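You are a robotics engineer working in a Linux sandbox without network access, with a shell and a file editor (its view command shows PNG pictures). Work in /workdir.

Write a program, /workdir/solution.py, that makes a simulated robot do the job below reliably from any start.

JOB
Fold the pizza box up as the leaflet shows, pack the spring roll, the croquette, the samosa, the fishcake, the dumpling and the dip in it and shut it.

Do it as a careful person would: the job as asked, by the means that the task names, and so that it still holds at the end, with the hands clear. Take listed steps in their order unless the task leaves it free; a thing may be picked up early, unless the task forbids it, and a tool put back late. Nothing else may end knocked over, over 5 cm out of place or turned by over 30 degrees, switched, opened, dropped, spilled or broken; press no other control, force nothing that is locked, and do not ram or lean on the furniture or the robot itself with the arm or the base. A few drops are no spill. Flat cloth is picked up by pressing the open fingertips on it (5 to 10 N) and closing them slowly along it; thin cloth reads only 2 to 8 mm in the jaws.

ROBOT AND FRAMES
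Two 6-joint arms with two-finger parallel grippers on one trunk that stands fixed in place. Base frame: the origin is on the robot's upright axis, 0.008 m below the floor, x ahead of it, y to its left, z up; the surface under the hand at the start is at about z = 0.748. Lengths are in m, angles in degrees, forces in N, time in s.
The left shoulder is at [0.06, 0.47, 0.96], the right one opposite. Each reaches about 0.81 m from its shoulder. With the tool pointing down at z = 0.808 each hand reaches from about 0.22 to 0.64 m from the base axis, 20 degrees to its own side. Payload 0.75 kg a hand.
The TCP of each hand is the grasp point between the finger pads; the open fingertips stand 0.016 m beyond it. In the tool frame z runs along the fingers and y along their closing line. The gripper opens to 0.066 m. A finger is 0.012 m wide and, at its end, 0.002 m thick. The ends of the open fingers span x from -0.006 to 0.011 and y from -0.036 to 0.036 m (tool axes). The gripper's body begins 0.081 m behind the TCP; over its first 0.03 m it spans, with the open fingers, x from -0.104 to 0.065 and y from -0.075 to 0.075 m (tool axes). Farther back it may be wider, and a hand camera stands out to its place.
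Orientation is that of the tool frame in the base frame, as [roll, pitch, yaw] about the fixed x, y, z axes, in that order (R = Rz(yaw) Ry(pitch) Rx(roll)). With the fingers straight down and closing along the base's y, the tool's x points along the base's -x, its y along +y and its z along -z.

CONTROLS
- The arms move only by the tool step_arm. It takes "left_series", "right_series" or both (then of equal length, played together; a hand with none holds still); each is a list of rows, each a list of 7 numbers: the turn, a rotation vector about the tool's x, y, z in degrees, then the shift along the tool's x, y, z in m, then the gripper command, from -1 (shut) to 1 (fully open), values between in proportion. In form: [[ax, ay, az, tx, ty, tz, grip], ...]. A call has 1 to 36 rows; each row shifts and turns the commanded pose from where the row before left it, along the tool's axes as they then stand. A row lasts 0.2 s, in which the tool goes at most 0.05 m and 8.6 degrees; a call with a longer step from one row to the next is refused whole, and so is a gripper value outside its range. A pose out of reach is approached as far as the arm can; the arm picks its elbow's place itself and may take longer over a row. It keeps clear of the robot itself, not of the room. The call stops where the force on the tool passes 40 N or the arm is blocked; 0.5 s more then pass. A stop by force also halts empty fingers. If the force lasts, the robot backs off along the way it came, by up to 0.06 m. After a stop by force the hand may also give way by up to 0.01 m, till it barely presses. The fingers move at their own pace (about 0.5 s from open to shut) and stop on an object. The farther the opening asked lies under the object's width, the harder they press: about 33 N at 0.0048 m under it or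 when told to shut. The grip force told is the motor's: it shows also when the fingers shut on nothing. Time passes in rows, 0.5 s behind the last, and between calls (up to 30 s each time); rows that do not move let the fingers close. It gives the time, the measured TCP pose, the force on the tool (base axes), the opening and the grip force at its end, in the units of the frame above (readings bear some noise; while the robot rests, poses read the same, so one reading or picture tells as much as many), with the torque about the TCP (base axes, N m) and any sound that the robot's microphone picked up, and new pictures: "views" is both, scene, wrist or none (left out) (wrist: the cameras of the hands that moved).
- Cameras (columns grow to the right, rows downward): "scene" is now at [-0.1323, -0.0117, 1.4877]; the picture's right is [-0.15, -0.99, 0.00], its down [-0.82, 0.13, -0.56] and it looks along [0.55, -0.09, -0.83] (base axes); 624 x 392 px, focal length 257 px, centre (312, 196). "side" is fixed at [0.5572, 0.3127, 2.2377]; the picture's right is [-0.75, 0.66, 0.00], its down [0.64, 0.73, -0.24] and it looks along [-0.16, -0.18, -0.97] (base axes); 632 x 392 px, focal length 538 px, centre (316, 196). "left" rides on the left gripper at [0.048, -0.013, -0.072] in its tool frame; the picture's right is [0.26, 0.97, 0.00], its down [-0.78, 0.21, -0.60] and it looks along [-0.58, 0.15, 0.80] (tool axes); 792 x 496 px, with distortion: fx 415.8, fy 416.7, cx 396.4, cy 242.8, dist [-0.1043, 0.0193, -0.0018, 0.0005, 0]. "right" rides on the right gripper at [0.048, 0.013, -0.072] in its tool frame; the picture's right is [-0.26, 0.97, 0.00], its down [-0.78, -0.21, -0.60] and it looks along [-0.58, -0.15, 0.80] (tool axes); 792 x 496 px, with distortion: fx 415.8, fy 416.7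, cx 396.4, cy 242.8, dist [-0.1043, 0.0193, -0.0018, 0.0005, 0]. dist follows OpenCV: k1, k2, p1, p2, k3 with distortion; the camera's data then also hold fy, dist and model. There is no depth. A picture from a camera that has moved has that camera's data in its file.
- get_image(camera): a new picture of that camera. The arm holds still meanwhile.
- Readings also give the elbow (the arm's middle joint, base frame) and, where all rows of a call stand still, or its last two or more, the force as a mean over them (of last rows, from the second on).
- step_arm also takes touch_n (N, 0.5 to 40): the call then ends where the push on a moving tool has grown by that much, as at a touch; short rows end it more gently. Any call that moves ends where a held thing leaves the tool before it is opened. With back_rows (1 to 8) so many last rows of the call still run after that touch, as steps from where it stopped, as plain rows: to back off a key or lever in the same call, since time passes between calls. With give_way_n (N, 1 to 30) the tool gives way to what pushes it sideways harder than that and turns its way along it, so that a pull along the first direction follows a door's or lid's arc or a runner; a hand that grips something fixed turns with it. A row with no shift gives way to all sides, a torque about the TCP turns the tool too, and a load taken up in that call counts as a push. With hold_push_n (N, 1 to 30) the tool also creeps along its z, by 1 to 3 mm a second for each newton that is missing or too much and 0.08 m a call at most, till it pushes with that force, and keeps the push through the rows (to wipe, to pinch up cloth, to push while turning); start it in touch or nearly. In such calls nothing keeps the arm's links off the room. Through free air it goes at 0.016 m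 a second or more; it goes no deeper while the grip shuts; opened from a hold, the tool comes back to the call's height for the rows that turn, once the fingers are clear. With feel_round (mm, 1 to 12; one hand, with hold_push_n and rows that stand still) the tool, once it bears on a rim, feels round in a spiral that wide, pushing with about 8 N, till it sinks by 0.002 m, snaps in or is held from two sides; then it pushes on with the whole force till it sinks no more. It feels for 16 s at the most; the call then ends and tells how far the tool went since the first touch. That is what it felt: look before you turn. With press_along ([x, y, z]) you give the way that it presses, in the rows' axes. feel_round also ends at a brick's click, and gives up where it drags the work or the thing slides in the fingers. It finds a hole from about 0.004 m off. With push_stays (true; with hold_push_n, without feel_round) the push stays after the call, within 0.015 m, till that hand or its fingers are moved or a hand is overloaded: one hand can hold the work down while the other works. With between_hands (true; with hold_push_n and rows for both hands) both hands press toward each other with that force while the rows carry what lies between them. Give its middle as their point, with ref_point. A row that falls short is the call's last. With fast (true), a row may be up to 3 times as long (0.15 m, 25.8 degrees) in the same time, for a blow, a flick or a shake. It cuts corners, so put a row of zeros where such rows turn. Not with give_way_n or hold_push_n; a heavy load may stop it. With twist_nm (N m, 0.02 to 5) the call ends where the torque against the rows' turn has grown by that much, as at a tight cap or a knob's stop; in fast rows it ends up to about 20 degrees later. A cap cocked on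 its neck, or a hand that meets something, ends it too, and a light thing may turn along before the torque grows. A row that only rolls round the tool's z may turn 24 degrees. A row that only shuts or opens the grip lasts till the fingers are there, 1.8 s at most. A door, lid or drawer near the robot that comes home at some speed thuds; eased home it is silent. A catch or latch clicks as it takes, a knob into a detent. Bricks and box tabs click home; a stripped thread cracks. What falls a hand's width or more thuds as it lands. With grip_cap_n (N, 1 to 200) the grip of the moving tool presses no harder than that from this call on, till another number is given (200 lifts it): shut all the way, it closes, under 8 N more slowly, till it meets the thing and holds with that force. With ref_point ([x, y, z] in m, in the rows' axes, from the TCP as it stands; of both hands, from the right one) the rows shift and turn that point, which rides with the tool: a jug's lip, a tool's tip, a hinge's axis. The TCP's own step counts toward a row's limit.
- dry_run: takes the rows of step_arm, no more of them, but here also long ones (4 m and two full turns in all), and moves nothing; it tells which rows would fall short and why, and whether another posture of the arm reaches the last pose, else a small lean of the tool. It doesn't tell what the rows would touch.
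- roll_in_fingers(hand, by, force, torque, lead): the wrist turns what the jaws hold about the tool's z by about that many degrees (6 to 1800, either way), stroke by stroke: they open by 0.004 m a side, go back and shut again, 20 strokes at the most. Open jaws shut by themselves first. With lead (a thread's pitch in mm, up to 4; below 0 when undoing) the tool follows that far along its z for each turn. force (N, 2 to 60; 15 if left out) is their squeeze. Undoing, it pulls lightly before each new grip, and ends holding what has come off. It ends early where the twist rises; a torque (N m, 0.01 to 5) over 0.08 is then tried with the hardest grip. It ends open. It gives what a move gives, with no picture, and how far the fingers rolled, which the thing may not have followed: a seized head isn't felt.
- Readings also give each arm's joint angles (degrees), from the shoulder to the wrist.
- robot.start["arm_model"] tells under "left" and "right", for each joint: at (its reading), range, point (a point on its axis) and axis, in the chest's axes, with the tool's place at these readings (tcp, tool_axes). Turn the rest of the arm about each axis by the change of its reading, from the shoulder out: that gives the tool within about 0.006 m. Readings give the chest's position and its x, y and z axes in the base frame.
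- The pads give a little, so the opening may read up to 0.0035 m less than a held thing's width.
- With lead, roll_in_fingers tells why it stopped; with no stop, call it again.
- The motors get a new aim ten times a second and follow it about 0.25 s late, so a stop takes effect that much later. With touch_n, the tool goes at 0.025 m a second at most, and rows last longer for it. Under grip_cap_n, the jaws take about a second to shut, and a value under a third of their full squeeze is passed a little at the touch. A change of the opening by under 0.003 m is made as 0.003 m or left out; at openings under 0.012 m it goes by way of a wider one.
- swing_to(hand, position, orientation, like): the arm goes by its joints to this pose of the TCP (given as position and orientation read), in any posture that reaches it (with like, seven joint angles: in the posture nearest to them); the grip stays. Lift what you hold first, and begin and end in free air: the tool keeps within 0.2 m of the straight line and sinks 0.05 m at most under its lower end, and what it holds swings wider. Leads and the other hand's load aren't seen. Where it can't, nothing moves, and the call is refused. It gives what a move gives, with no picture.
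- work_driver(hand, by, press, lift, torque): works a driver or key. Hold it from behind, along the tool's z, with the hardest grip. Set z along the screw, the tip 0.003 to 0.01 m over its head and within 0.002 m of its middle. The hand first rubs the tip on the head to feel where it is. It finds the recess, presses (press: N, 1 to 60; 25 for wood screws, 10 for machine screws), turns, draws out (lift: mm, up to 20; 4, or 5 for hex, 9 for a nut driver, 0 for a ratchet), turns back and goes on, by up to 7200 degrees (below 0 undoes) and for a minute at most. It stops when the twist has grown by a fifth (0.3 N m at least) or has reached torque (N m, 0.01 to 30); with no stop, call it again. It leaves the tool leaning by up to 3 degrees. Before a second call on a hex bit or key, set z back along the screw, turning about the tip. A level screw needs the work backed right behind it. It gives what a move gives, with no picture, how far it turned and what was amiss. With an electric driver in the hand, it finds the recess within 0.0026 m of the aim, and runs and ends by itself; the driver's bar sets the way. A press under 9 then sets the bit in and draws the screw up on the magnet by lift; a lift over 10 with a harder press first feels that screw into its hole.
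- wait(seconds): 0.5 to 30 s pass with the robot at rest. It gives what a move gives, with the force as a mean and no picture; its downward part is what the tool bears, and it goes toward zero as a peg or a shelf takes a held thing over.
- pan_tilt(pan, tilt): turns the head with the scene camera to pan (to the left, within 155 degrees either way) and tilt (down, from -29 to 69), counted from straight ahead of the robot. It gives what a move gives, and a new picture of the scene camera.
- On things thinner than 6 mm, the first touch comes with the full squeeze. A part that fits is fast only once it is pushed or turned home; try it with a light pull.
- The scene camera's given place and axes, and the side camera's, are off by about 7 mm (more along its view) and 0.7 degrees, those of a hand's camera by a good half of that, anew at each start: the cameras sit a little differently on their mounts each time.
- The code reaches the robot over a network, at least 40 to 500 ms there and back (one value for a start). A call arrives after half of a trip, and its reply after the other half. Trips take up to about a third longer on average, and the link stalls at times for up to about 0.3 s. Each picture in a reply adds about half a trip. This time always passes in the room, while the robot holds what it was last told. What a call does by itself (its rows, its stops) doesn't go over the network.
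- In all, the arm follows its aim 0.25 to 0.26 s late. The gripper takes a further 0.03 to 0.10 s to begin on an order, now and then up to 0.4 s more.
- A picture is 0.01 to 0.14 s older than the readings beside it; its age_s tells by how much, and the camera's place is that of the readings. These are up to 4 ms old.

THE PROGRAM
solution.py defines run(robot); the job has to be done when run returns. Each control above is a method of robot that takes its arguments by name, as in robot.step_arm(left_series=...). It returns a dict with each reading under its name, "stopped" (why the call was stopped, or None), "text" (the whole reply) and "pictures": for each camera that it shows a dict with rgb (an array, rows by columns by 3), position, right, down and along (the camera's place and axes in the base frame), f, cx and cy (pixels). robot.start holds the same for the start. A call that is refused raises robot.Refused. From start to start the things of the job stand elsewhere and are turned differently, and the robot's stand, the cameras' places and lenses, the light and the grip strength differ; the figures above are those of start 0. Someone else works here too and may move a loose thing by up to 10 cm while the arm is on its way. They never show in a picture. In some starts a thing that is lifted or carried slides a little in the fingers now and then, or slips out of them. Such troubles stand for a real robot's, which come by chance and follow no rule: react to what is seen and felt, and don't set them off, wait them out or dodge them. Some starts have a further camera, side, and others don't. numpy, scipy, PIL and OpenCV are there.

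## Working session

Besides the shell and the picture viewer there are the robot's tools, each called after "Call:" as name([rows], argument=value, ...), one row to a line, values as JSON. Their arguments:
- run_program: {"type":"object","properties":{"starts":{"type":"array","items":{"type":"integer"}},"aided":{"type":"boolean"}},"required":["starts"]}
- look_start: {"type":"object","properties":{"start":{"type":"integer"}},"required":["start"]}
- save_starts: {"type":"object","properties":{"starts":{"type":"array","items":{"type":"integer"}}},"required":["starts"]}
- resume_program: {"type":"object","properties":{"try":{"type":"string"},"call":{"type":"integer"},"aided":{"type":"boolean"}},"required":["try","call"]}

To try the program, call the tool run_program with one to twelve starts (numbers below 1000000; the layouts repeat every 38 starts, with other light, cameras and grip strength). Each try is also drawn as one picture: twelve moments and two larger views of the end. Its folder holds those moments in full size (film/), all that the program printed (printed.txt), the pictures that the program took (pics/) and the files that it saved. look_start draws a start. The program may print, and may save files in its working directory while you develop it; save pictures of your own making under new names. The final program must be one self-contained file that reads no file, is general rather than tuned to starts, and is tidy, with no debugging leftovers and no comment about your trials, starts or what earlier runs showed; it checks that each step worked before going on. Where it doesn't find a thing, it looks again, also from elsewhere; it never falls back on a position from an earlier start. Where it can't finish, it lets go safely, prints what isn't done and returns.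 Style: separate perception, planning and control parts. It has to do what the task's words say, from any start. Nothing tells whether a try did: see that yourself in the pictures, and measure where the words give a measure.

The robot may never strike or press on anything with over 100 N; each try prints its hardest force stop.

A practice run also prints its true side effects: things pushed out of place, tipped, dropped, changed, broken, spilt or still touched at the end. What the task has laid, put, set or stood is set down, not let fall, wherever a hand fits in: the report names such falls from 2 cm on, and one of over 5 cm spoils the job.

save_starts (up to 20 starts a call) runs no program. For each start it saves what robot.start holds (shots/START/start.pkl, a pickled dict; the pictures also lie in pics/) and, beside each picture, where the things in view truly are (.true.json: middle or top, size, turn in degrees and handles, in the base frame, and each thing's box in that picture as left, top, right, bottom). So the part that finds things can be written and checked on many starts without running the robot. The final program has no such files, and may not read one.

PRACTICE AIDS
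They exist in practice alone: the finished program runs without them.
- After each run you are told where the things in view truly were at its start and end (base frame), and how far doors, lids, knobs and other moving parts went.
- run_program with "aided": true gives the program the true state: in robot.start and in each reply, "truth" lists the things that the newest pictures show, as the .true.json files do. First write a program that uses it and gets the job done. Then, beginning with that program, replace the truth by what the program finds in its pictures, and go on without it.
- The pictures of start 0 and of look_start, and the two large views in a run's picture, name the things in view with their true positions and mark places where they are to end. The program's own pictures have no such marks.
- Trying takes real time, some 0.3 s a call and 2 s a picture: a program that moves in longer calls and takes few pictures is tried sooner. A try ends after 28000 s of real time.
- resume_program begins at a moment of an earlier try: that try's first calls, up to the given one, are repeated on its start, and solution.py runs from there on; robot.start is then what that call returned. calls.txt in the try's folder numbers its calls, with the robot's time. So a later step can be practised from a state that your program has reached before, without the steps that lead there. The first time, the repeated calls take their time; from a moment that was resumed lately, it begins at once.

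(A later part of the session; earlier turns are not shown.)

```bash
cd /workdir && cat src/d_zfood.py src/e_arm.py src/f_bench.py
```

```text
# ===========================================================================
# Planning: taking the foods to the box
# ===========================================================================

CARRY_HEIGHT = 0.07  # of a food's underside over the table
FOOD_HOVER = shift(0.022, 0, -0.075)  # from a grip to where the hand's camera sees the whole food
Stage = namedtuple("Stage", "merit side grip goal")  # the hand's pose in the food's frame, and the food's next frame


def width_of(name):
    return np.ptp(FOODS[name].outline[:, 1])


def grips_on(name):
    """Hand poses in a food's frame, and the merit of each: the more upright the better."""
    step = FOODS[name].grip_step
    turns = product(range(0, 360, step), (0, -15, 15, -25, 25, -33, 33), (0, -15, 15, -28, 28) if step == 180 else [0])
    yaw, pitch, roll = np.transpose([angles for angles in turns if np.hypot(*angles[1:]) < 34])
    poses = flat_pose(0, 0, 0.012, yaw) @ turn(Y, pitch) @ turn(X, roll) @ DOWN @ shift(z=0.0065 - abs(roll) / 20000)
    return poses, 1 - (pitch / 55) ** 2 - (roll / 40) ** 2


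def carry_path(world, start, goal):
    """A food's frames on its level way from over the start to over the goal."""
    start, goal = [shift(z=world.table_height + CARRY_HEIGHT - frame[2, 3]) @ frame for frame in (start, goal)]
    return np.array([start, *between(start, goal, 0.02, 6)])


class FoodPlanner:
    """Finds the hand, the grip and the place for one food's next move."""

    def __init__(self, planner, name):
        self.planner, self.world, self.name = planner, planner.world, name
        self.grips, self.grip_merits = grips_on(name)
        self.others = [FOOD_SOLIDS[other].at(frame) for other, frame in self.world.foods.items() if other != name]
        self.things = [(LEAFLET.at(self.world.leaflet), 0.015)]
        self.things += [(solid, -0.005) for solid in self.others + self.world.box.solids[1:]]

    def ease(self, side, poses):
        poses = np.stack([poses, poses @ FOOD_HOVER, shift(z=CARRY_HEIGHT) @ poses])
        ease = np.zeros(poses.shape[1:-2])
        able = joint_margin(joints_for(side, poses)).min(0) > 0
        if able.any():
            ease[able] = self.planner.ease(side, poses[:, able], width_of(self.name) + 0.008, self.things).min(0)
        return np.where(ease > 0.2, np.minimum(ease, 0.7), 0)

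    def can_carry(self, side, grip, start, goal):
        q = joints_for(side, carry_path(self.world, start, goal) @ grip) - self.planner.calibration.offsets[side]
        return joint_margin(q).min() > 0 and abs(np.diff(q, axis=0)).max() < 40

    def can_place(self, side, pose):
        return self.planner.ease(side, pose, width_of(self.name), self.things) > BARELY

    def free(self, frames):
        """Those of the frames at which the food touches no other."""
        rim = apply(frames, np.vstack([rim_of(FOODS[self.name].outline, 0.004)[0], np.zeros(3)]))
        return frames[np.min([solid.distance(rim).min(-1) for solid in self.others + ROBOT_BODY], axis=0) > 0.003]

    def best_stage(self, start, goals):
        stages = []
        for side in HANDS:
            merits = self.ease(side, start @ self.grips) * self.grip_merits
            grips = self.grips[merits > 0]
            merits = self.ease(side, goals[:, None] @ grips) * merits[merits > 0]
            merits *= 1 - abs(yaw_of(inverse(start) @ goals))[:, None] / 900
            stages += [Stage(merits[i, j], side, grips[j], goals[i]) for i, j in np.argwhere(merits > 0)]
        stages.sort(key=lambda stage: -stage.merit)
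        return next((stage for stage in stages if self.can_carry(stage.side, stage.grip, start, stage.goal)), None)

    def slots(self):
        """The food's frames at its place in the box or, if that is taken, at the nearest free one."""
        slot = np.array(FOODS[self.name].slot)
        yaws = (90, 270) if FOODS[self.name].period == 180 else range(0, 360, 30)
        for spot in [slot, *sorted(product(np.linspace(-0.05, 0.05, 11), repeat=2), key=lambda s: np.linalg.norm(s - slot))]:
            frames = self.free(self.world.box.frame @ flat_pose(*spot, CARD / 2, yaws))
            if len(frames):
                return frames
        raise Setback(f"there is no room for the {self.name} in the box")

    def is_home(self):
        return np.linalg.norm(place(self.world.foods[self.name]) - place(self.slots()[0])) < 0.02

    def halfway_places(self):
        """Places on the board or in the box where one hand can leave the food for the other, the likeliest first."""
        spots = [self.world.board @ shift(x, y, BOARD_HEIGHT)
                 for x, y in product(np.linspace(-0.06, 0.06, 5), np.linspace(-0.12, 0.12, 9))]
        spots += [self.world.box.frame @ shift(x, y, CARD / 2) for x, y in product((-0.04, 0), (-0.04, -0.01))]
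        spots.sort(key=lambda spot: max(np.linalg.norm(place(spot) - SHOULDER[side]) for side in HANDS))
        places = [self.free(spot @ turn(Z, range(0, 360, 30))) for spot in spots]
        return [frames for frames in places if len(frames)][:12]

    def next_stage(self):
        """The move to the food's slot or, if no hand can make that, to a place from which one can."""
        start, slots = self.world.foods[self.name], self.slots()
        stage = self.best_stage(start, slots)
        for frames in [] if stage else self.halfway_places():
            onward = [self.best_stage(frame, slots) is not None for frame in frames]
            stage = self.best_stage(start, frames[onward])
            if stage:
                break
        if stage is None:
            raise Setback(f"no hand can take the {self.name} to the box")
        return stage


# ===========================================================================
# Control: the arms
# ===========================================================================

JOINT_STIFFNESS = np.array([80, 220, 200, 80, 100, 20])  # N m a radian
MOST_ROWS = 36


class Rig:
    """The robot's arms and cameras, and its newest readings."""

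    def __init__(self, robot):
        self.robot, self.reply, self.calibration = robot, robot.start, Calibration()
        self.arms = {side: Arm(self, side) for side in HANDS}
        self.sounds = []

    def call(self, control, **arguments):
        try:
            reply = getattr(self.robot, control)(**arguments)
        except self.robot.Refused as refusal:
            raise Setback(f"the robot refused {control}: {refusal}") from refusal
        self.sounds += re.findall(r"\w+", reply.get("heard", ""))
        return reply

    def wait(self, seconds):
        self.reply = self.call("wait", seconds=seconds)

    def views(self, cameras):
        self.wait(0.5)
        return [View(self.reply | self.call("get_image", camera=camera), camera, self.calibration) for camera in cameras]


class Arm:
    """Moves the true fingertips of one soft arm, allowing for sag, friction and wanted forces."""

    def __init__(self, rig, side):
        self.rig, self.side = rig, side
        self.trim = np.zeros(6)  # what is left of the following error, learnt on the way
        self.heading = np.zeros(6)  # the way each joint last turned, from -1 to 1
        self.force, self.finger = np.zeros(3), 0
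        self.gap_asked = FULL_GAP
        self.carrying = False  # whether it matters if a thing leaves the jaws
        self.goal = self.read()  # joint angles as they should read
        self.command = forward(side, self.goal + self.give(self.goal)[0]) @ inverse(TIP)
        if np.linalg.norm(step_of(DOWN @ self.command)[:3]) < 3:
            self.command[:3, :3] = DOWN[:3, :3]

    def read(self):
        return read_joints(self.rig.reply, self.side)

    @property
    def offsets(self):
        return self.rig.calibration.offsets[self.side]

    @property
    def joints(self):
        return self.goal + self.offsets

    @property
    def aim(self):
        return forward(self.side, self.joints)

    @property
    def hand(self):
        return forward(self.side, self.read() + self.offsets)

    @property
    def gap(self):
        return self.rig.reply[f"{self.side}_finger_gap"]

    @property
    def balls(self):
        return arm_balls(self.side, self.joints, self.gap)

    def fingertip(self, finger):
        return place(self.hand @ shift(y=finger * self.gap / 2))

    def finger_toward(self, direction):
        return np.sign(self.aim[:3, 1] @ direction)

    def give(self, q):
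        """Lead that each joint needs against the arm's weight, and against its friction."""
        elbow, wrist, hand = arm_chain(self.side, q)
        load = (8.7 * elbow + 8.9 * wrist + 2.9 * place(hand) - 20.5 * SHOULDER[self.side]) @ turn(Z, q[0])[:3, 0]
        return np.array([0, 0.4 - 0.24 * load, -0.3, 0, 0, 0]), np.array([0.33, 0.11 * abs(load), 0.42, 0.05, 0.07, 0.3])

    def rows_to(self, q):
        """Rows that bring the read joint angles to q while the fingertips exert the present force."""
        self.heading = np.clip(self.heading + (q - self.goal) / 0.25, -1, 1)
        self.goal = q
        sag, friction = self.give(q)
        lead = friction * self.heading
        if self.force.any():
            points = place(forward(self.side, q + np.eye(7, 6) / 100) @ shift(y=self.finger * self.gap / 2))
            push = np.degrees((points[:6] - points[6]) @ self.force / np.radians(0.01) / JOINT_STIFFNESS)
            lead = push + np.where(lead * push < 0, lead * np.exp(-(push / friction) ** 2), lead)
        rows = []
        for pose in between(self.command, forward(self.side, q + sag + lead + self.trim) @ inverse(TIP), 0.049, 8.5):
            rows.append([*step_of(inverse(self.command) @ pose).tolist(), 2 * self.gap_asked / FULL_GAP - 1])
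            self.command = pose
        return rows

    def follow(self, path, gap=None, squeeze=None, push=None, finger=None):
        """Goes through true joint angles.

        The jaws go to the gap with the squeeze (N) at most. The push (N, base axes) is built up on the way,
        at the finger on that side of the tool's y axis or, with 0, at both. What is left out stays as it was.
        """
        self.gap_asked = self.gap_asked if gap is None else float(np.clip(gap, 0, FULL_GAP))
        self.finger = self.finger if finger is None else finger
        options = {} if squeeze is None else {"grip_cap_n": float(squeeze)}
        steps = list(zip(path, np.linspace(self.force, self.force if push is None else push, len(path) + 1)[1:]))
        while steps:
            rows, sources = [], []
            for i, (q, self.force) in enumerate(steps):
                rows += self.rows_to(q - self.offsets)
                sources += [i] * (len(rows) - len(sources))
                if len(rows) > MOST_ROWS - 4:
                    break
            self.rig.reply = reply = self.rig.call("step_arm", **{f"{self.side}_series": rows}, **options)
            trouble = reply["stopped"] or "".join(text for name, text in reply.items() if "out of reach" in name)
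            if not trouble:
                steps = steps[sources[-1] + 1:]
                continue
            self.take_stock()
            if self.carrying or "left the tool" not in trouble:
                self.force = np.zeros(3)
                raise Setback(f"the {self.side} arm was held up: {trouble}")
            steps = steps[sources[min(int(re.search(r"row (\d+)", trouble)[1]), len(rows)) - 1]:]

    def take_stock(self):
        """After a stop the robot commands the pose that it measures."""
        self.goal = self.read()
        self.command = forward(self.side, self.goal) @ inverse(TIP)
        self.trim = np.zeros(6)

    def move(self, *poses, metres=0.02, degrees=5, **options):
        """Goes straight from pose to pose, by at most the given metres and degrees a row."""
        steps = [step for pair in zip((self.aim, *poses), poses) for step in between(*pair, metres, degrees)]
        path = joints_for(self.side, np.array(steps))
        if joint_margin(path - self.offsets).min() < -4:
            raise Setback(f"a pose is out of the {self.side} arm's reach")
        self.follow(path, **options)

    def back_off(self, distance, **options):
        self.move(self.aim @ shift(z=-distance), **options)

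    def stay(self, rows=3, **options):
        self.follow([self.joints] * rows, **options)

    @property
    def lag(self):
        return np.linalg.norm(place(self.hand) - place(self.aim))

    def settle(self, within=0.0015):
        """Takes up the following error in free air."""
        for _ in range(4):
            if self.lag < within:
                return
            lag = self.goal - self.read()
            self.trim += lag * [0.8, 0.8, 0.8, 0.5, 0.5, 0.5]
            self.heading = np.clip(self.heading + lag / 0.15, -1, 1)
            self.stay(1)

    def press(self, push, finger=0):
        """Builds up a push on what the fingertips touch, at the depth where they are found to bear."""
        self.stay(push=0.4 * push, finger=finger)
        short = (self.fingertip(finger) - place(self.aim @ shift(y=finger * self.gap / 2))) @ unit(push)
        self.move(*[shift(*short * unit(push)) @ self.aim] * 3, push=push)

    def shut(self, squeeze):
        """Closes the jaws till they come to rest."""
        for _ in range(6):
            before = self.gap
            self.stay(4, gap=0, squeeze=squeeze)
            if self.gap < CARD or self.gap > before - 0.0005:
                return

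    def grip_card(self):
        self.shut(25)
        if not 0.0008 < self.gap < 0.012:
            raise Setback(f"the {self.side} hand missed the card")

    def let_go(self, gap):
        """Stops pushing before the jaws open, so that the fingers neither jump nor drag."""
        if self.force.any():
            self.move(*[shift(z=0.003) @ self.aim] * 2, push=0)
        self.stay(gap=gap)


# ===========================================================================
# Control: looking, travelling, holding and moving the box
# ===========================================================================

class Bench:
    """The robot at the table, with what it knows of the things there."""

    def __init__(self, robot):
        self.rig = Rig(robot)
        self.arms = self.rig.arms
        self.world = self.planner = None
        self.held = None  # the way in which a hand now holds the box still
        self.seen_at = None  # the readings at the last look

    @property
    def box(self):
        return self.world.box

    def expect(self, angles):
        self.world.box = self.box.folded(angles)

    def survey(self):
        """Finds the things from high up, then calibrates arms and cameras on close views of them."""
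        rig, views = self.rig, []
        for side in reversed(HANDS):
            arm = self.arms[side]
            for q in joints_for(side, np.array(SURVEY_POSES[side])):
                arm.follow(joint_line(arm.joints, q), gap=FULL_GAP)
                views += rig.views([side])
        views += rig.views(["scene"])
        fingers = {side: match_fingers([view for view in views if view.camera == side]) for side in HANDS}
        for view in views:
            view.hidden = view.robot_mask()
        learn_table_colour(views)
        world = find_things(views, TABLE_GUESS)
        learn_table_colour(views, world)
        world = calibrate(views, fingers, world, (40, 30, 20, 10))
        self.adopt(calibrate(views, fingers, find_things(views, world.table_height), (15, 10, 6)))
        close_views = []
        for side in HANDS:
            arm = self.arms[side]
            targets = [place(self.world.board), *apply(self.box.frame, [(x, y, 0) for x in (-0.07, 0.07) for y in (-0.13, 0.15)])]
            stances = self.planner.viewpoints(side, targets[side == "left":], 0.22)
            for q in sorted(most_varied(stances, [arm.joints], 5), key=lambda q: -q[5] * SIGN[side]):
                self.travel(arm, forward(side, q))
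                close_views += rig.views([side])
            self.rest(arm)
        self.adopt(calibrate(views + close_views, fingers, self.world, (30, 15, 8, 5)))
        learn_table_colour(views, self.world)
        self.world.table_map = map_table(views, self.world)
        self.world.foods = find_foods([view for view in views if view.camera != "left"], FOODS, place(self.world.board),
                                      0.16, self.world.table_height + BOARD_HEIGHT)

    def adopt(self, world):
        self.world, self.planner = world, Planner(world, self.rig.calibration)

    def travel(self, arm, pose, gap=None):
        route = self.planner.route(arm.side, arm.joints, joints_for(arm.side, pose), max(arm.gap, gap or 0),
                                   self.arms[OTHER[arm.side]].balls)
        arm.follow(route, gap=gap)

    def rest(self, arm):
        pose = self.planner.rest_pose(arm.side)
        if np.linalg.norm(place(pose) - place(arm.aim)) > 0.005:
            self.travel(arm, pose, FULL_GAP)

    def look(self, arm, ranges=None, roam=True):
        """Finds the box anew, and the angles of the creases in ranges; in doubt the arm looks from elsewhere."""
        ranges = ranges or {}
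        views, stances = self.rig.views([arm.side, OTHER[arm.side], "scene"]), [arm.joints]
        while True:
            try:
                self.world.update_box(track_box(views, self.world, ranges))
                self.seen_at = self.rig.reply
                return
            except Setback:
                targets = [place(self.box.crease(name, 0)) for name in ranges] or [place(self.box.frame)]
                fresh = most_varied(self.planner.viewpoints(arm.side, targets, 0.28), stances, 1)
                if not roam or not fresh or len(stances) > 3:
                    raise
            stances += fresh
            self.travel(arm, forward(arm.side, stances[-1]), FULL_GAP)
            views = self.rig.views([arm.side, "scene"]) + [view for view in views if view.camera in HANDS]

    def glance(self, ranges):
        """Takes rough angles from the head camera alone, so that the arms can find their way round the box."""
        self.world.box = search_angles(self.rig.views(["scene"]), self.box, ranges)

    def hover(self, way):
        """Brings a hand to the start of a way and looks from there; tells whether the box was where it was expected."""
        arm, expected = self.arms[way.side], self.box.frame @ way.keys[0]
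        if self.seen_at is not self.rig.reply or not is_near(arm.aim, expected):
            self.travel(arm, expected, way.gap)
            self.look(arm)
            if not is_near(self.box.frame @ way.keys[0], expected):
                return False
            if not is_near(arm.aim, expected):
                self.travel(arm, expected, way.gap)
        return True

    def get_ready(self, task):
        """Brings the box to where the task can be done and the hands to their starts; gives the option chosen."""
        least = EASILY
        for _ in range(6):
            option = self.planner.choose(task, self.held, least)
            if option is None:
                self.move_box([task, *folds_left(self.box)])
                least = BARELY
                continue
            work, hold = option[0], next((way for way in option if way.press), None)
            if hold is not self.held:
                self.release_hold()
            if hold is None:
                self.rest(self.arms[OTHER[work.side]])
            if (hold is self.held or self.take_hold(hold)) and self.hover(work):
                return option
        raise Setback("the box did not stay where it was needed")

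    def take_hold(self, way):
        arm = self.arms[way.side]
        self.rest(self.arms[OTHER[way.side]])
        if not self.hover(way):
            return False
        start, pose = self.box.frame @ way.keys[:2]
        arm.move(start, pose @ shift(z=-0.008), gap=way.gap)
        arm.settle(0.002)
        arm.move(pose, metres=0.004)
        if way.gap < FULL_GAP:
            arm.shut(200)
        arm.press(-way.press * Z)
        self.held = way
        return True

    def release_hold(self):
        if self.held:
            way, self.held = self.held, None
            arm = self.arms[way.side]
            arm.let_go(way.gap)
            arm.move(arm.aim @ inverse(way.keys[1]) @ way.keys[0])

    def slip_under(self, arm, path, hinge, degrees):
        """The holding hand tips the box about a line across it, so that the other one gets under an edge that lay flat."""
        holder, axis = self.arms[self.held.side], self.box.frame @ shift(y=hinge)
        level = holder.aim
        arm.move(shift(z=0.008) @ path[0], gap=0, squeeze=10)
        arm.settle()
        holder.stay(2, push=0)
        holder.move(*[axis @ turn(X, degrees) @ inverse(axis) @ level] * 3, metres=0.005, degrees=1.5)
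        snap(holder.side,'scene') #DBG
        arm.move(*path, metres=0.005)
        snap(arm.side,'scene') #DBG
        holder.move(level, metres=0.005, degrees=1.5)
        holder.press(-self.held.press * Z)

    def grip_side(self, way, radius):
        """Grips a side from above, standing it up if it leans out; gives the radius at which it is held."""
        arm, name = self.arms[way.side], way.pose.args[0]
        outward = self.box.crease(name, self.box.angles[name])[:3, 0] * (1, 1, 0)
        aside = shift(*outward * WALL_HEIGHT / 2)
        radius = radius if self.box.angles[name] > 60 else 0.009
        arm.move(*aside @ way.pose(self.box, 90, radius, [0.07 - radius] * 2), gap=0.03 + 0.06 * np.linalg.norm(outward))
        arm.move(aside @ way.pose(self.box, 90, radius))
        arm.settle(0.002)
        arm.move(way.pose(self.box, 90, radius), metres=0.004, gap=0, squeeze=15)
        arm.grip_card()
        return radius

    def move_box(self, tasks):
        """Slides the box to a place that suits the tasks: by a side if one stands, else by pressing on the blank."""
        self.release_hold()
        sides = standing_sides(self.box)
        way, path = self.planner.find_move(tasks)
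        if len(between(path[0], path[-1], 0.006, 2)) == 1:
            return
        arm = self.arms[way.side]
        self.rest(self.arms[OTHER[way.side]])
        if not self.hover(way):
            return
        if sides:
            self.grip_side(way, 0.025)
        else:
            arm.move(way.pose(self.box, 0.07, 0.012, 0), gap=way.gap)
            arm.move(way.pose(self.box, 0.07, CARD / 2, 0), metres=0.004)
            arm.press(-6 * Z)
        grip = inverse(self.box.frame) @ arm.aim
        arm.move(*path[1:] @ grip, metres=0.01, degrees=2.5)
        self.world.update_box(self.box.placed(path[-1]))
        if sides:
            arm.settle(0.002)
        arm.let_go(max(arm.gap, 0.03))
        arm.move(path[-1] @ way.keys[0])
        self.look(arm, {name: (20, 100) for name in sides if self.box.angles["front wall"] < 70})
```

```bash
cd /workdir && cat src/g_fold.py src/h_lid.py src/i_food.py src/j_shut.py src/y_run.py
```

```text
# ===========================================================================
# Control: folding the tray
# ===========================================================================

def pry_once(bench, way):
    """One fingertip pins the card by the crease; the other presses on the panel's edge and lifts it as the hand leans."""
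    arm, name = bench.arms[way.side], way.pose.args[0]
    angle, crease = bench.box.angles[name], Box(bench.box.frame).crease(name, 0)
    span = PANELS[name].width * np.cos(np.radians(angle)) + CARD / 2 * np.sin(np.radians(angle))
    inside = min(0.062 - span, 0.015 if angle < 20 else FULL_GAP)
    pose, pin = partial(way.pose, bench.box), arm.finger_toward(-crease[:3, 0])
    leans = np.arange(24, 40, 2)
    ease = bench.planner.ease(way.side, pose(inside, -PRESS_DEPTH, leans, 0.056), FULL_GAP, bench.planner.things())
    squeeze, push = (7, -12 * Z) if name in EARS else (14, -17 * Z - 3 * crease[:3, 0])

    def lean_to(lean, width, **options):
        arm.move(*[pose(inside, arm.fingertip(pin)[2] - crease[2, 3], lean, width)] * 3, degrees=2.5, finger=pin, **options)

    lean = -5.5 if angle < 12 else -1
    arm.move(pose(inside, 0.05, lean, FULL_GAP), pose(inside, 0.0135, lean, FULL_GAP), gap=FULL_GAP)
    arm.settle()
    if angle < 12:  # the outer fingertip has to lie as low as it can, so it feels for the table first
        arm.move(pose(inside, 0.005, lean, FULL_GAP), metres=0.005)
        arm.stay(push=-6 * Z, finger=-pin)
        table, lean = arm.fingertip(-pin)[2], 0
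        arm.move(*[pose(inside, table + CARD - crease[2, 3], lean, FULL_GAP)] * 3, degrees=3, push=push, finger=pin)
        for wanted in 0.0012, -0.0003:
            lean -= np.degrees((arm.fingertip(-pin)[2] - table - wanted) / FULL_GAP)
            lean_to(lean, FULL_GAP)
    else:
        arm.move(pose(inside, CARD / 2, lean, FULL_GAP), metres=0.005)
        arm.press(push, pin)
    lean_to(lean, FULL_GAP - 0.005, gap=FULL_GAP - 0.016, squeeze=squeeze)
    st=lambda:'[%d g%.1f f%.0f F%d]'%(lean,arm.gap*1e3,bench.rig.reply[arm.side+'_finger_force'],bench.rig.reply[arm.side+'_wrist_force'][2]) #DBG
    s=st() #DBG
    for lean in np.linspace(lean, max(leans[ease > 0], default=22), 6)[1:]:
        lean_to(lean, arm.gap - 0.001, gap=max(arm.gap - 0.01, 0.012), squeeze=squeeze)
        s+=st() #DBG
    bench.rig.wait(10)
    dbg(s) #DBG
    lean_to(lean, arm.gap, push=-5 * Z)
    lean_to(lean, FULL_GAP, gap=FULL_GAP)
    arm.move(*[shift(z=0.004) @ arm.aim] * 2, push=0)
    arm.move(pose(inside, 0.06, 0, FULL_GAP), bench.box.frame @ way.keys[0])
    bench.look(arm, {name: (0, angle + 50)})


def pry_up(bench, side):
    """Lifts a side off the table; each time its crease keeps a little more of the bend."""
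    for _ in attempts(lambda: bench.box.angles[side] > 40, f"the {side} would not come up", 10):
        ear = max(carried_by([side]) - {side}, key=bench.box.angles.get)
        if bench.box.angles[side] > 7:
            task = pry_task(side)
        else:
            task = ear_root_task(ear) if bench.box.angles[ear] > 12 else ear_lift_task(side)
        pry_once(bench, bench.get_ready(task)[0])


def overfold(arm, pose, start, top, seconds):
    """Card springs back, so a crease is held well beyond square for a while."""
    arm.move(*pose(np.linspace(start, top, int((top - start) / 6) + 2)), degrees=8)
    arm.rig.wait(seconds)
    snap(arm.side,'scene',OTHER[arm.side]) #DBG
    arm.move(*pose(np.linspace(top, 93, 10)), degrees=8)
    arm.let_go(0.03)
    arm.back_off(0.045)


def fold_sides(bench):
    def readiness(name):
        return bench.box.angles[name] + bench.planner.rate(ear_lift_task(name), bench.box.frame[None]).max()

    for name in sorted(SIDES, key=readiness, reverse=True):
        for _ in attempts(lambda: bench.box.angles[name] > 72, f"the {name} does not stand"):
            pry_up(bench, name)
            way, = bench.get_ready(side_fold_task(name))
            arm, pose = bench.arms[way.side], partial(way.pose, bench.box)
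            radius = bench.grip_side(way, 0.03)
            if radius < 0.03:
                arm.move(*pose([125, 80], radius), degrees=4)
                arm.stay(2, gap=0.02)
                arm.move(pose(78, 0.03), metres=0.006)
                arm.grip_card()
            overfold(arm, partial(pose, radius=0.03), 90, OVERFOLD[name], 20)
            bench.expect(dict.fromkeys(carried_by([name]), 0) | {name: 85})
            bench.look(arm, {name: (20, 110)})


def twist(bench, way, name, box, seconds):
    """Grips an upright panel from above and turns it about its crease, which then lies as in the given box."""
    arm, angle = bench.arms[way.side], bench.box.angles[name]
    arm.move(*way.pose(bench.box, angle, back=[0.04, 0]), gap=way.gap)
    arm.settle()
    arm.grip_card()
    overfold(arm, partial(way.pose, box), angle, OVERFOLD[name], seconds)
    bench.expect({name: 90})


def fold_ears(bench):
    for name in EARS:
        side = PANELS[name].parent
        for _ in attempts(lambda: bench.box.angles[name] > (84 if "back" in name else 75), f"the {name} does not stay in"):
            way, _ = bench.get_ready(ear_task(name, *rounded_angles(bench.box, [name])))
            twist(bench, way, name, bench.box.folded({side: 88}), 20)
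            bench.look(bench.arms[way.side], {side: (60, 110), name: (0, 130)})


def roll_front_over(bench, wedge):
    """Shut fingers lift the front; opened, one curls it over the ears while the other stands the wall up."""
    arm, pose = bench.arms[wedge.side], partial(wedge.pose, bench.box)
    bench.slip_under(arm, pose([-0.222, -0.207], 0.005, [32, 38]), 0.4, -3.2)
    snap('right') #DBG
    arm.move(*pose([-0.192, -0.175, -0.15], [0.022, 0.043, 0.063], 40), metres=0.008)
    snap('right') #DBG
    arm.move(pose(-0.15, 0.063, 43, -0.026), gap=0.052, metres=0.012)
    arm.move(*pose([-0.119, -0.092, -0.072, -0.071], [0.072, 0.068, 0.063, 0.053], 43, -0.026), metres=0.006)
    arm.settle(0.003)
    snap('right') #DBG


def press_front_home(bench, wedge, pinch):
    """One hand pinches the inner wall ever lower against the front wall; the other then presses the tabs in."""
    presser, pincher, box = bench.arms[wedge.side], bench.arms[pinch.side], bench.box

    def astride(gap, z):
        return pinch.pose(box, gap / 2 - HALF_LENGTH - 0.002, z, 0)

    bench.travel(pincher, astride(0.043, 0.085), pinch.gap)
    pincher.settle()
    pincher.move(astride(0.043, 0.052), metres=0.008)
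    for gap, z in (0.043, 0.05), (0.04, 0.036), (0.035, 0.025), (0.031, 0.014), (0.029, 0.007), (0.022, 0.007):
        pincher.move(*[astride(gap, z)] * 3, gap=gap, squeeze=200 if z < 0.01 else 15, push=-5 * Z * (z > 0.02), finger=0)
        snap('left') #DBG
    pincher.move(*[astride(0.011, 0.007)] * 6, gap=0)
    snap('left') #DBG
    presser.back_off(0.06)
    presser.move(wedge.pose(box, -0.102, 0.08, 40), gap=0)
    presser.move(wedge.pose(box, -0.102, 0.063, 40))
    presser.settle()
    presser.move(wedge.pose(box, -0.102, 0.054, 40), metres=0.004)
    pincher.stay(squeeze=6)
    presser.press(-10 * Z)
    presser.stay(5, push=-20 * Z)
    snap('right') #DBG
    pincher.stay(gap=0.03)
    presser.stay(push=-25 * Z)
    snap('right') #DBG
    presser.stay(push=0)
    presser.move(wedge.pose(box, -0.11, 0.07, 40), wedge.pose(box, -0.17, 0.11, 30))
    pincher.move(astride(0.03, 0.09), gap=FULL_GAP)


def fold_front(bench):
    locked = dict.fromkeys(SIDES + EARS[:2] + FRONT, 90)
    for _ in attempts(lambda: min(bench.box.angles[name] for name in FRONT) > 75, "the front wall does not stay locked"):
        wedge, _, pinch = bench.get_ready(front_task())
        roll_front_over(bench, wedge)
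        bench.expect({"front wall": 88, "wall top": 65, "inner wall": 55})
        bench.release_hold()
        press_front_home(bench, wedge, pinch)
        bench.expect(locked)
        bench.look(bench.arms[pinch.side], dict.fromkeys(FRONT, (0, 90)))
    bench.expect(locked)


# ===========================================================================
# Control: the lid
# ===========================================================================

def near_present(box, names, within):
    return {name: (max(box.angles[name] - within, 0), box.angles[name] + within) for name in names}


def rounded_angles(box, names):
    return [5 * round(box.angles[name] / 5) for name in names]


def raise_back_wall(bench):
    """The lid's crease is the softer one, so the fingers have to push on the back wall itself."""
    for _ in attempts(lambda: bench.box.angles["back wall"] > 17, "the back wall does not stay up"):
        angles = rounded_angles(bench.box, LID)
        way, _ = bench.get_ready(back_wall_task(*angles))
        arm, pose = bench.arms[way.side], partial(way.pose, bench.box)
        path, push = pose(*np.transpose(behind_lid(*angles))), pose(*np.transpose(BACK_WALL_PUSH))
        if sum(angles[:2]) < 10:
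            bench.slip_under(arm, pose([0.415, 0.388], 0.005, -42), -HALF_LENGTH, 9)
        arm.move(*path[1:-1], gap=0, squeeze=10)
        snap('left','scene') #DBG
        bench.slip_under(arm, [path[-1], *push[:2]], -HALF_LENGTH, 12)
        snap('left','scene') #DBG
        arm.move(*push[2:], metres=0.006)
        arm.stay(push=-5 * bench.box.frame[:3, 1], finger=0)
        bench.rig.wait(25)
        snap('left','scene') #DBG
        arm.stay(2, push=0)
        arm.move(pose(0.2, 0.036, -48), pose(0.3, 0.045, -52), metres=0.012)
        arm.move(pose(0.38, 0.1, -45))
        bench.expect({"back wall": 40, "lid": 20})
        bench.glance(dict.fromkeys(BACK, (0, 70)))
        bench.rest(arm)
        bench.look(arm, dict.fromkeys(BACK, (0, 70)))


def fold_wings(bench):
    for name in WINGS:
        for _ in attempts(lambda: bench.box.angles[name] > 86, f"the {name} does not stay in"):
            way, _ = bench.get_ready(wing_task(name, *rounded_angles(bench.box, (*BACK, name))))
            twist(bench, way, name, bench.box, 30)
            bench.look(bench.arms[way.side], near_present(bench.box, BACK, 16) | {name: (0, 130)})


def fold_flap(bench):
    for _ in attempts(lambda: bench.box.angles["lid flap"] > 62, "the lid flap does not stay in"):
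        way, _ = bench.get_ready(flap_task(*rounded_angles(bench.box, LID)))
        arm, box = bench.arms[way.side], bench.box

        def lead(*states):
            wall, lid, flap = np.vstack([np.linspace(*pair, 10) for pair in zip(states, states[1:])]).T
            arm.move(*way.pose(lid_at(box, wall, lid), flap))

        arm.move(*way.pose(box, box.angles["lid flap"], back=[0.04, 0]), gap=way.gap)
        arm.settle()
        arm.grip_card()
        lead([box.angles[name] for name in LID], *FLAP_FOLD[:2])
        bench.rig.wait(30)
        snap('left','scene') #DBG
        lead(*FLAP_FOLD[1:])
        arm.let_go(way.gap)
        arm.back_off(0.06)
        bench.expect(dict(zip(LID, (30, 10, 75))))
        bench.look(arm, dict.fromkeys(BACK, (0, 60)) | {"lid flap": (0, 120)})


# ===========================================================================
# Control: packing
# ===========================================================================

FOOD_SQUEEZE = 4  # N; soft food keeps a dent from 7 N on


def bring_box_near(bench):
    raise_back_wall(bench)
    bench.release_hold()
    tasks = [closing_task(*rounded_angles(bench.box, LID)), *[reach_task(food.slot) for food in reversed(FOODS.values())]]
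    bench.move_box(tasks)


def sight_food(bench, arm, name):
    """Finds a food precisely from close above; tells whether it lies where it was thought to, else forgets its place."""
    world = bench.world
    expected, period = world.foods.pop(name), FOODS[name].period
    found = find_foods(bench.rig.views([arm.side]), [name], place(expected), 0, expected[2, 3], world.solids()).get(name)
    if found is None or np.linalg.norm(place(found) - place(expected)) > 0.02:
        return False
    turned = (yaw_of(found) - yaw_of(expected) + period / 2) % period - period / 2
    world.foods[name] = flat_pose(*place(found), yaw_of(expected) + turned)
    return abs(turned) < 12


def seek_food(bench, name):
    """Looks over the board, the box and the table round them, from more and more places, till the food is found."""
    world, arm = bench.world, bench.arms["right"]
    bench.rest(bench.arms["left"])
    ends = apply(world.board, [(0, -0.08, 0), (0, 0.08, 0)])
    middle = (place(world.board) + place(bench.box.frame)) / 2
    search = partial(find_foods, middle=middle, reach=0.33, height=world.table_height + BOARD_HEIGHT / 2)
    stances, views = [arm.joints], bench.rig.views(HANDS)
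    for targets in [middle], ends, [place(bench.box.frame), middle], [*ends, place(bench.box.frame)]:
        for target in targets:
            for q in most_varied(bench.planner.viewpoints(arm.side, [target], 0.3, (-35, -15, 5)), stances, 1):
                stances.append(q)
                bench.travel(arm, forward(arm.side, q), FULL_GAP)
                views += bench.rig.views([arm.side])
        found = search(views, [name], solids=world.solids())
        if found:
            break
    found = found or search(views, FOODS, solids=bench.box.solids)
    world.foods |= {food: world.on_surface(frame) for food, frame in found.items()}
    if name not in found:
        raise Setback(f"the {name} was not found")


def pick(arm, name, pose):
    """Takes a food softly; tells whether it sits well in the jaws."""
    arm.move(pose @ shift(z=-0.04), gap=width_of(name) + 0.018)
    arm.settle()
    arm.move(pose, metres=0.008)
    dbg('pick lag',mm(place(arm.hand)-place(pose))) #DBG
    if place(arm.hand)[2] < place(pose)[2] + 0.007:
        arm.settle(0.002)
        arm.stay(4, gap=0, squeeze=FOOD_SQUEEZE)
        arm.shut(FOOD_SQUEEZE)
        fsnap(arm,name) #DBG
        if -0.004 < arm.gap - FOODS[name].gap < 0.008:
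            return True
    arm.let_go(width_of(name) + 0.018)
    arm.back_off(0.07)
    return False


def set_down(arm, pose):
    arm.move(shift(z=0.012) @ pose, metres=0.012)
    arm.settle(0.003)
    arm.move(shift(z=0.001) @ pose, metres=0.004)
    dbg('place lag',mm(place(arm.hand)-place(arm.aim)),'g%.1f'%(arm.gap*1e3)) #DBG
    arm.carrying = False
    arm.stay(4, gap=arm.gap + 0.012)
    arm.back_off(0.055, metres=0.012)
    arm.move(pose @ FOOD_HOVER, gap=FULL_GAP)


def carry(world, arm, name, stage):
    """Takes the held food to the stage's goal; if it slips out or the arm is held up, its place is left unknown."""
    start = world.foods.pop(name)
    path = carry_path(world, start, stage.goal) @ stage.grip
    arm.carrying = True
    try:
        arm.move(*path, shift(z=0.024) @ stage.goal @ stage.grip, degrees=6)
        set_down(arm, stage.goal @ stage.grip)
        world.foods[name] = stage.goal
    except Setback:
        arm.carrying = False
        arm.move(*[shift(z=path[0, 2, 3] - arm.aim[2, 3]) @ arm.aim] * 5)
        if abs(arm.gap - FOODS[name].gap) < 0.008:
            arm.move(path[0])
            set_down(arm, start @ stage.grip)


def pack(bench, name):
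    world = bench.world

    def is_packed():
        return name in world.foods and FoodPlanner(bench.planner, name).is_home()

    for _ in attempts(is_packed, f"the {name} did not get into the box", 8):
        if name not in world.foods:
            seek_food(bench, name)
            continue
        stage = FoodPlanner(bench.planner, name).next_stage()
        dbg('stage',name,stage.side,'tilt',round(np.degrees(np.arccos(-stage.grip[2,2]))),'merit %.2f'%stage.merit,mm(place(world.foods[name])),'->',mm(place(stage.goal))) #DBG
        arm = bench.arms[stage.side]
        bench.rest(bench.arms[OTHER[stage.side]])
        bench.travel(arm, world.foods[name] @ stage.grip @ FOOD_HOVER, FULL_GAP)
        if sight_food(bench, arm, name) and pick(arm, name, world.foods[name] @ stage.grip):
            carry(world, arm, name, stage)
            if name in world.foods:
                sight_food(bench, arm, name)
            bench.look(arm)


# ===========================================================================
# Control: shutting the box
# ===========================================================================

def push_lid_over(bench, push, stop):
    """While the box is stopped from the front, one finger stands the back wall up and the other one tips the lid."""
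    pusher, stopper = bench.arms[push.side], bench.arms[stop.side]
    pose, backward = partial(push.pose, bench.box), bench.box.frame[:3, 1]
    stops = stop.pose(bench.box, *np.transpose(BOX_STOP))
    bench.travel(stopper, stops[0], 0)
    stopper.move(stops[1])
    stopper.settle()
    stopper.move(stops[2], metres=0.005)
    pusher.move(*pose(*np.transpose(behind_lid(*rounded_angles(bench.box, LID))))[1:-1], gap=0, squeeze=200)
    pusher.settle()
    snap('left','scene') #DBG
    pusher.move(pose(0.185, 0.006, -48), *pose(*np.transpose(BACK_WALL_PUSH))[:-1], metres=0.008)
    stopper.stay(2, push=3 * backward, finger=0)
    snap('left','scene') #DBG
    for share in np.linspace(0, 1, 5)[1:]:
        key = np.add(np.multiply(BACK_WALL_PUSH[-2], 1 - share), np.multiply(LID_PUSH[0], share))
        pusher.move(*[pose(*key, -share * FULL_GAP / 2)] * 2, gap=share * FULL_GAP)
        snap('left','scene') #DBG
    path = pose(*np.transpose(LID_PUSH), -FULL_GAP / 2)
    pusher.move(path[1], metres=0.003, push=-4 * backward, finger=pusher.finger_toward(-Z))
    snap('left','scene') #DBG
    pusher.move(path[2], degrees=2)
    snap('left','scene') #DBG
    pusher.move(path[3], degrees=1, push=0)
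    dbg('pusher lag',mm(pusher.lag)) #DBG
    stopper.stay(2, push=0)
    stopper.move(stops[1], stops[0] @ shift(z=-0.02))
    stopper.move(stop.pose(bench.box, *tuck_key(*FLAP_TUCK[0])) @ shift(z=-0.03), gap=FULL_GAP)
    bench.expect({"back wall": 88, "lid": 70})
    bench.look(stopper, {"lid": (50, 80)}, roam=False)


def tuck_flap(bench, way):
    """One finger brings the lid down while the other keeps the flap inside the front wall; then the lid is pressed home."""
    arm = bench.arms[way.side]
    for i, (lid, lean, gap) in enumerate(FLAP_TUCK):
        arm.move(*[way.pose(bench.box, *tuck_key(lid, lean, gap))] * 3, gap=gap, squeeze=200, metres=0.005, degrees=3)
        if i == 0:
            arm.settle()
        snap('right','scene') #DBG
    arm.press(-6 * Z, arm.finger_toward(Z))
    bench.rig.wait(30)
    snap('right','scene') #DBG
    arm.stay(2, push=0)
    arm.back_off(0.09, metres=0.008)


def shut_box(bench):
    push, stop = bench.get_ready(closing_task(*rounded_angles(bench.box, LID)))
    push_lid_over(bench, push, stop)
    tuck_flap(bench, stop)
    bench.arms[push.side].back_off(0.08, metres=0.01)
    bench.expect(dict.fromkeys(LID + WINGS, 90))
    for arm in bench.arms.values():
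        bench.rest(arm)
    bench.look(bench.arms[stop.side], {"back wall": (50, 92), "lid": (20, 96)})


# ===========================================================================
# Control: the whole job
# ===========================================================================

def attempts(is_done, complaint, count=3):
    """Counts off attempts till the work is done."""
    for attempt in range(count):
        if is_done():
            return
        yield attempt
    if not is_done():
        raise Setback(complaint)


STEPS = [("find the things", Bench.survey), ("fold the sides up", fold_sides), ("fold the ears in", fold_ears),
         ("roll the front wall over", fold_front), ("raise the back wall", raise_back_wall),
         ("fold the wings in", fold_wings), ("fold the lid flap in", fold_flap),
         ("bring the box to the board", bring_box_near),
         *[(f"pack the {name}", partial(pack, name=name)) for name in FOODS], ("shut the box", shut_box)]
```

```bash
cd /workdir && cat src/z_dev.py; cat dev/sim.py; cat dev/ed.py; ls dev; nproc; free -g
```

```text
# ---- development harness ----
import pickle, builtins, time, traceback, sys
np.set_printoptions(precision=3, suppress=True, linewidth=200)
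class Log:
    def __init__(s,robot):
        s.robot=robot; s.log=[]; s.start=robot.start; s.Refused=robot.Refused; s.T={}; s.age={}; s.add('start',{},robot.start)
    def add(s,n,k,r):
        s.log.append((n,k,{a:(b if a!='pictures' else {c:{x:y for x,y in p.items() if x!='rgb'} for c,p in b.items()}) for a,b in r.items() if a!='text'}))
        for c,p in r.get('pictures',{}).items():
            p['file']='c%04d_%s.jpg'%(s.n(),c); cv2.imwrite(p['file'],p['rgb'][...,::-1],[cv2.IMWRITE_JPEG_QUALITY,95,cv2.IMWRITE_JPEG_SAMPLING_FACTOR,cv2.IMWRITE_JPEG_SAMPLING_FACTOR_444])
        if n=='step_arm': s.T={}
        for t in r.get('truth',[]) if r.get('pictures') else []: s.T[t['name'].replace('pizza box ','').replace('left','near').replace('right','far').replace('lid wing','wing')]=t
        if r.get('stopped'): dbg('STOPPED',r['stopped'][:110])
        if r.get('heard'): dbg('HEARD',r['heard'])
    def n(s): return len(s.log)-1+CALL0
    def __getattr__(s,n):
        if n.startswith('__'): raise AttributeError(n)
        def f(**k):
            r=getattr(s.robot,n)(**k); s.add(n,k,r); return r
        return f
def dbg(*a): builtins.print('[%d]'%LOG.n() if LOG else '',*a,file=OUT or sys.stdout,flush=True)
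def short(n): return ''.join(w[0] for w in n.split())+('g' if 'wing' in n else '')
def mm(v): return ' '.join(str(int(round(1e3*x))) for x in np.ravel(v))
class _P(pickle.Pickler):
    def persistent_id(s,o):
        if o is LOG and o is not None: return 'LOG'
        if (isinstance(o,type) or type(o) is type(dbg)) and globals().get(o.__name__) is o and o.__module__==Log.__module__: return o.__name__
class _U(pickle.Unpickler):
    def persistent_load(s,i): return globals()[i]
def dump(name,state):
    with open(name,'wb') as f: _P(f).dump(state)
def load(name): return _U(open(name,'rb')).load()
def checkpoint(name,state): dump('ck_%s.pkl'%name.replace(' ','_'),(LOG.n(),state)); dbg('CK',name,'t=%d real=%d'%(state.rig.reply['clock'],time.time()-T0))
def light(v): return dict(camera=v.camera,joints=v.joints,gaps=v.gaps,picture={k:x for k,x in v.picture.items() if k!='rgb'})
def box_report(b,names=()):
    T=LOG.T; t=T.get('pizza box'); s='box %s y%.1f'%(mm(place(b.frame)[:2]),yaw_of(b.frame))
    if t: s+=' err %s %.1f t%g'%(mm(place(b.frame)-t['centre']),yaw_of(b.frame)-t['yaw'],t['tilt'])
    for n in PANELS:
        tv=T.get(n,{}).get('now')
        if n in names or (tv is not None and abs(tv-b.angles[n])>6): s+=' %s%s=%d'%('' if n in names else '!',short(n),round(b.angles[n]))+('' if tv is None else '/%d'%round(tv))
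    return s
def snap(*cams):
    if 'truth' not in LOG.start: return
    for c in cams: r=LOG.get_image(camera=c)
    t=LOG.T.get('pizza box'); R=[x for n,k,x in LOG.log if 'clock' in x and 'left_wrist_force' in x][-1]; h=cams[0]
    dbg('snap',*([mm(t['centre']),'y%g t%g'%(t['yaw'],t['tilt'])] if t else []),*['%s%d'%(short(n),round(LOG.T[n]['now'])) for n in PANELS if n in LOG.T and abs(LOG.T[n]['now'])>1],'F%d,%d,%d g%.1f'%(*R[h+'_wrist_force'],R[h+'_finger_gap']*1e3))
def fsnap(arm,name):
    if 'truth' not in LOG.start: return
    LOG.get_image(camera=arm.side); t=LOG.T.get(name); dbg('  ',name,*([mm(t['centre']),'y%g t%g'%(t['yaw'],t['tilt']),'in hand',mm(apply(inverse(arm.hand),t['centre']))] if t else []),'g%.1f f%.1f'%(arm.gap*1e3,arm.rig.reply[arm.side+'_finger_force']))
LOOKS=[]; FLOOKS=[]
def _foods(r,views,names,middle,reach,height,solids=()):
    a=(middle,reach,height,solids)
    FLOOKS.append(dict(views=[light(v) for v in views],names=list(names),args=a,truth=dict(LOG.T),result=r)); dump('flooks.pkl',FLOOKS); T=LOG.T
    dbg('foods',len(FLOOKS)-1,*[n[:3]+'%d'%(100*SCORES.get(n,0))+(':none' if n not in r else ':?' if n not in T else ':'+mm((place(r[n])-T[n]['centre'])[:2]).replace(' ',',')) for n in names])
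def wrap(owner,name,after):
    get,put=(owner.__getitem__,owner.__setitem__) if isinstance(owner,dict) else (partial(getattr,owner),partial(setattr,owner)); f=get(name)
    def g(*a,**k):
        try: r=f(*a,**k)
        except Setback as e:
            if LOG: after(e,*a,**k)
            raise
        if LOG: after(r,*a,**k)
        return r
    put(name,g)
def _track(r,views,world,ranges,*a,**k):
    bad=isinstance(r,Setback); LOOKS.append(dict(n=LOG.n(),views=[light(v) for v in views],frame=world.box.frame,angles=world.box.angles,ranges=ranges,truth=dict(LOG.T),result=None if bad else (r.frame,r.angles)))
    dbg('look',len(LOOKS)-1,*(('FAIL',r,box_report(world.box,ranges)) if bad else (box_report(r,ranges),)))
def _survey(r,b):
    if isinstance(r,Setback): return
    c=b.rig.calibration; T={t['name']:t for n,k,x in LOG.log for t in x.get('truth',[])}; LOG.T={'pizza box':T['pizza box']} if T else {}
    dbg('survey',box_report(b.box),'leaf',mm(place(b.world.leaflet)[:2]),round(yaw_of(b.world.leaflet)),'off',*[o.round(1) for o in c.offsets.values()],*[n[:2]+(str(round(1e3*np.linalg.norm((place(F)-T[n]['centre'])[:2]))) if n in T else '') for n,F in b.world.foods.items()])
def _cal(r,views,*a): dump('survey.pkl',[light(v) for v in views])
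wrap(globals(),'find_foods',_foods); wrap(globals(),'track_box',_track); wrap(globals(),'calibrate',_cal); wrap(globals(),'find_things',_cal); wrap(Bench,'survey',_survey)
def wayname(w): return w.side[0]+str([round(float(x),3) if not isinstance(x,str) else short(x) for x in w.pose.args]+[float(x) for x in w.pose.keywords.values()]).replace(' ','').replace("'",'').replace('.0,',',').replace('.0]',']')
wrap(Planner,'find_move',lambda r,*a:dbg('MOVE',*((r,) if isinstance(r,Setback) else (wayname(r[0]),'to',mm(place(r[1][-1])[:2]),round(yaw_of(r[1][-1]))))))
wrap(Bench,'get_ready',lambda r,*a:isinstance(r,Setback) or dbg('ready',*[wayname(w) for w in r]))
wrap(Arm,'grip_card',lambda r,a:0.0012<a.gap<0.003 or dbg('grip gap',a.gap))
STEPS[0]=(STEPS[0][0],lambda b:b.survey())
def steps(job,a,b=99):
    for i,(text,action) in list(enumerate(STEPS))[a:b]: action(job); checkpoint(str(i),job)
LOG=OUT=None; CALL0=0; T0=time.time()
def run(robot):
    global LOG,OUT,CALL0,T0
    OUT=open('out.txt','w'); LOG=Log(robot); T0=time.time()
    if RESUME: CALL0,job=load(RESUME)
    else: job=Bench(LOG)
    try: main(job)
    except Exception as e: dbg('EXC',[(f.name,f.lineno) for f in traceback.extract_tb(e.__traceback__) if f.name!='g'][2:],repr(e))
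    finally: pickle.dump(LOG.log,open('log.pkl','wb')); dump('looks.pkl',(job.rig.calibration,job.world,LOOKS)); checkpoint('end',job)
exec(open('/workdir/dev/lib.py').read())
from multiprocessing import Pool
def one(s):
    w=offline_world(s); P=Planner(w,Calibration()); t0=time.time(); boxes=[w.box]; out=f'{s}: '
    m=lambda t:P.rate(t,w.box.frame[None]).max(); order=sorted(SIDES,key=lambda n:-m(ear_lift_task(n)))
    A=[x for n in order for x in((n[0],ear_lift_task(n),{n:12}),(n[0].upper(),pry_task(n),{n:45}),('o',side_fold_task(n),{n:85}))]+[('e',ear_task(n),{n:90}) for n in EARS]
    A+=[('R',front_task(),dict.fromkeys(FRONT,90)),('L',back_wall_task(),{'back wall':35,'lid':5})]+[('w',wing_task(n,35,5),{n:90}) for n in WINGS]+[('f',flap_task(35,5),{'back wall':30,'lid':10,'lid flap':85}),('P',None,{}),('C',closing_task(),{})]
    def move(tasks):
        try: way,path=P.find_move(tasks)
        except Setback: return f'<FAIL>'
        w.update_box(w.box.placed(path[-1])); boxes.append(w.box); return ' %s%s,%d] '%('[' if standing_sides(w.box) else 'SLIDE[',mm(place(path[-1])[:2]/10).replace(' ',','),round(yaw_of(path[-1])))
    for i,(n,t,after) in enumerate(A):
        if n=='P':
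            tasks=[closing_task()]+[reach_task(f.slot) for f in reversed(FOODS.values())]
            if not all(P.choose(t) for t in tasks): out+=move(tasks)
            out+='{'
            for name in FOODS:
                for k in range(3):
                    try: st=FoodPlanner(P,name).next_stage()
                    except Setback: out+='<FAIL>'; del w.foods[name]; break
                    w.foods[name]=st.goal; d=np.linalg.norm(place(inverse(w.box.frame)@st.goal)[:2]-FOODS[name].slot); out+=st.side[0]+'%d'%round(np.degrees(np.arccos(-st.grip[2,2])))
                    if d<0.02: break
                    out+='>' if not w.in_box(st.goal) else '~'
            out+='}'; continue
        if P.choose(t) is None: out+=move([a[1] for a in A[i:-2]] or [t])
        out+=n+(str(int(m(t)*10)) if m(t)<0.3 else ''); w.box=w.box.folded(after)
    return out+' %ds'%(time.time()-t0),plan_pic(w,boxes,0.62 if len(S)>8 else 1.5)
if __name__=='__main__':
    S=[int(a) for a in sys.argv[1:]] or range(38); R=Pool(2).map(one,S,1); print('\n'.join(r[0] for r in R)); sheet([r[1] for r in R],8 if len(S)>8 else 3,labels=S)
import sys,glob
def rep(old,new,count=1):
    hits=[f for f in glob.glob('/workdir/src/*.py') if old in open(f).read()]
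    assert len(hits)==1,(old[:70],hits); s=open(hits[0]).read(); assert count==0 or s.count(old)==count,(old[:70],s.count(old)); open(hits[0],'w').write(s.replace(old,new))
def span(a,b,new):
    hits=[f for f in glob.glob('/workdir/src/*.py') if a in open(f).read()]
    assert len(hits)==1,(a,hits); s=open(hits[0]).read(); assert s.count(a)==1,a; i=s.index(a); j=s.index(b,i+len(a)) if b else len(s); open(hits[0],'w').write(s[:i]+new+s[j:])
avg.png
base0.py
cal.pkl
camlib.py
cl.py
curve.py
dry.py
ed.py
fit0.py
fit1.py
fit2.py
fl.py
fric.py
ftest.py
geo.py
ident.py
ident2.py
ident3.py
ident4.py
ident5.py
ident6.py
ims.py
lay.py
lib.py
lk.py
m_survey.py
orthos.py
reg.py
sim.py
tips.py
tips2.py
why.py
worlds.pkl
worlds.py
2
               total        used        free      shared  buff/cache   available
Mem:               3           0           3           0           0           3
Swap:              0           0           0
```

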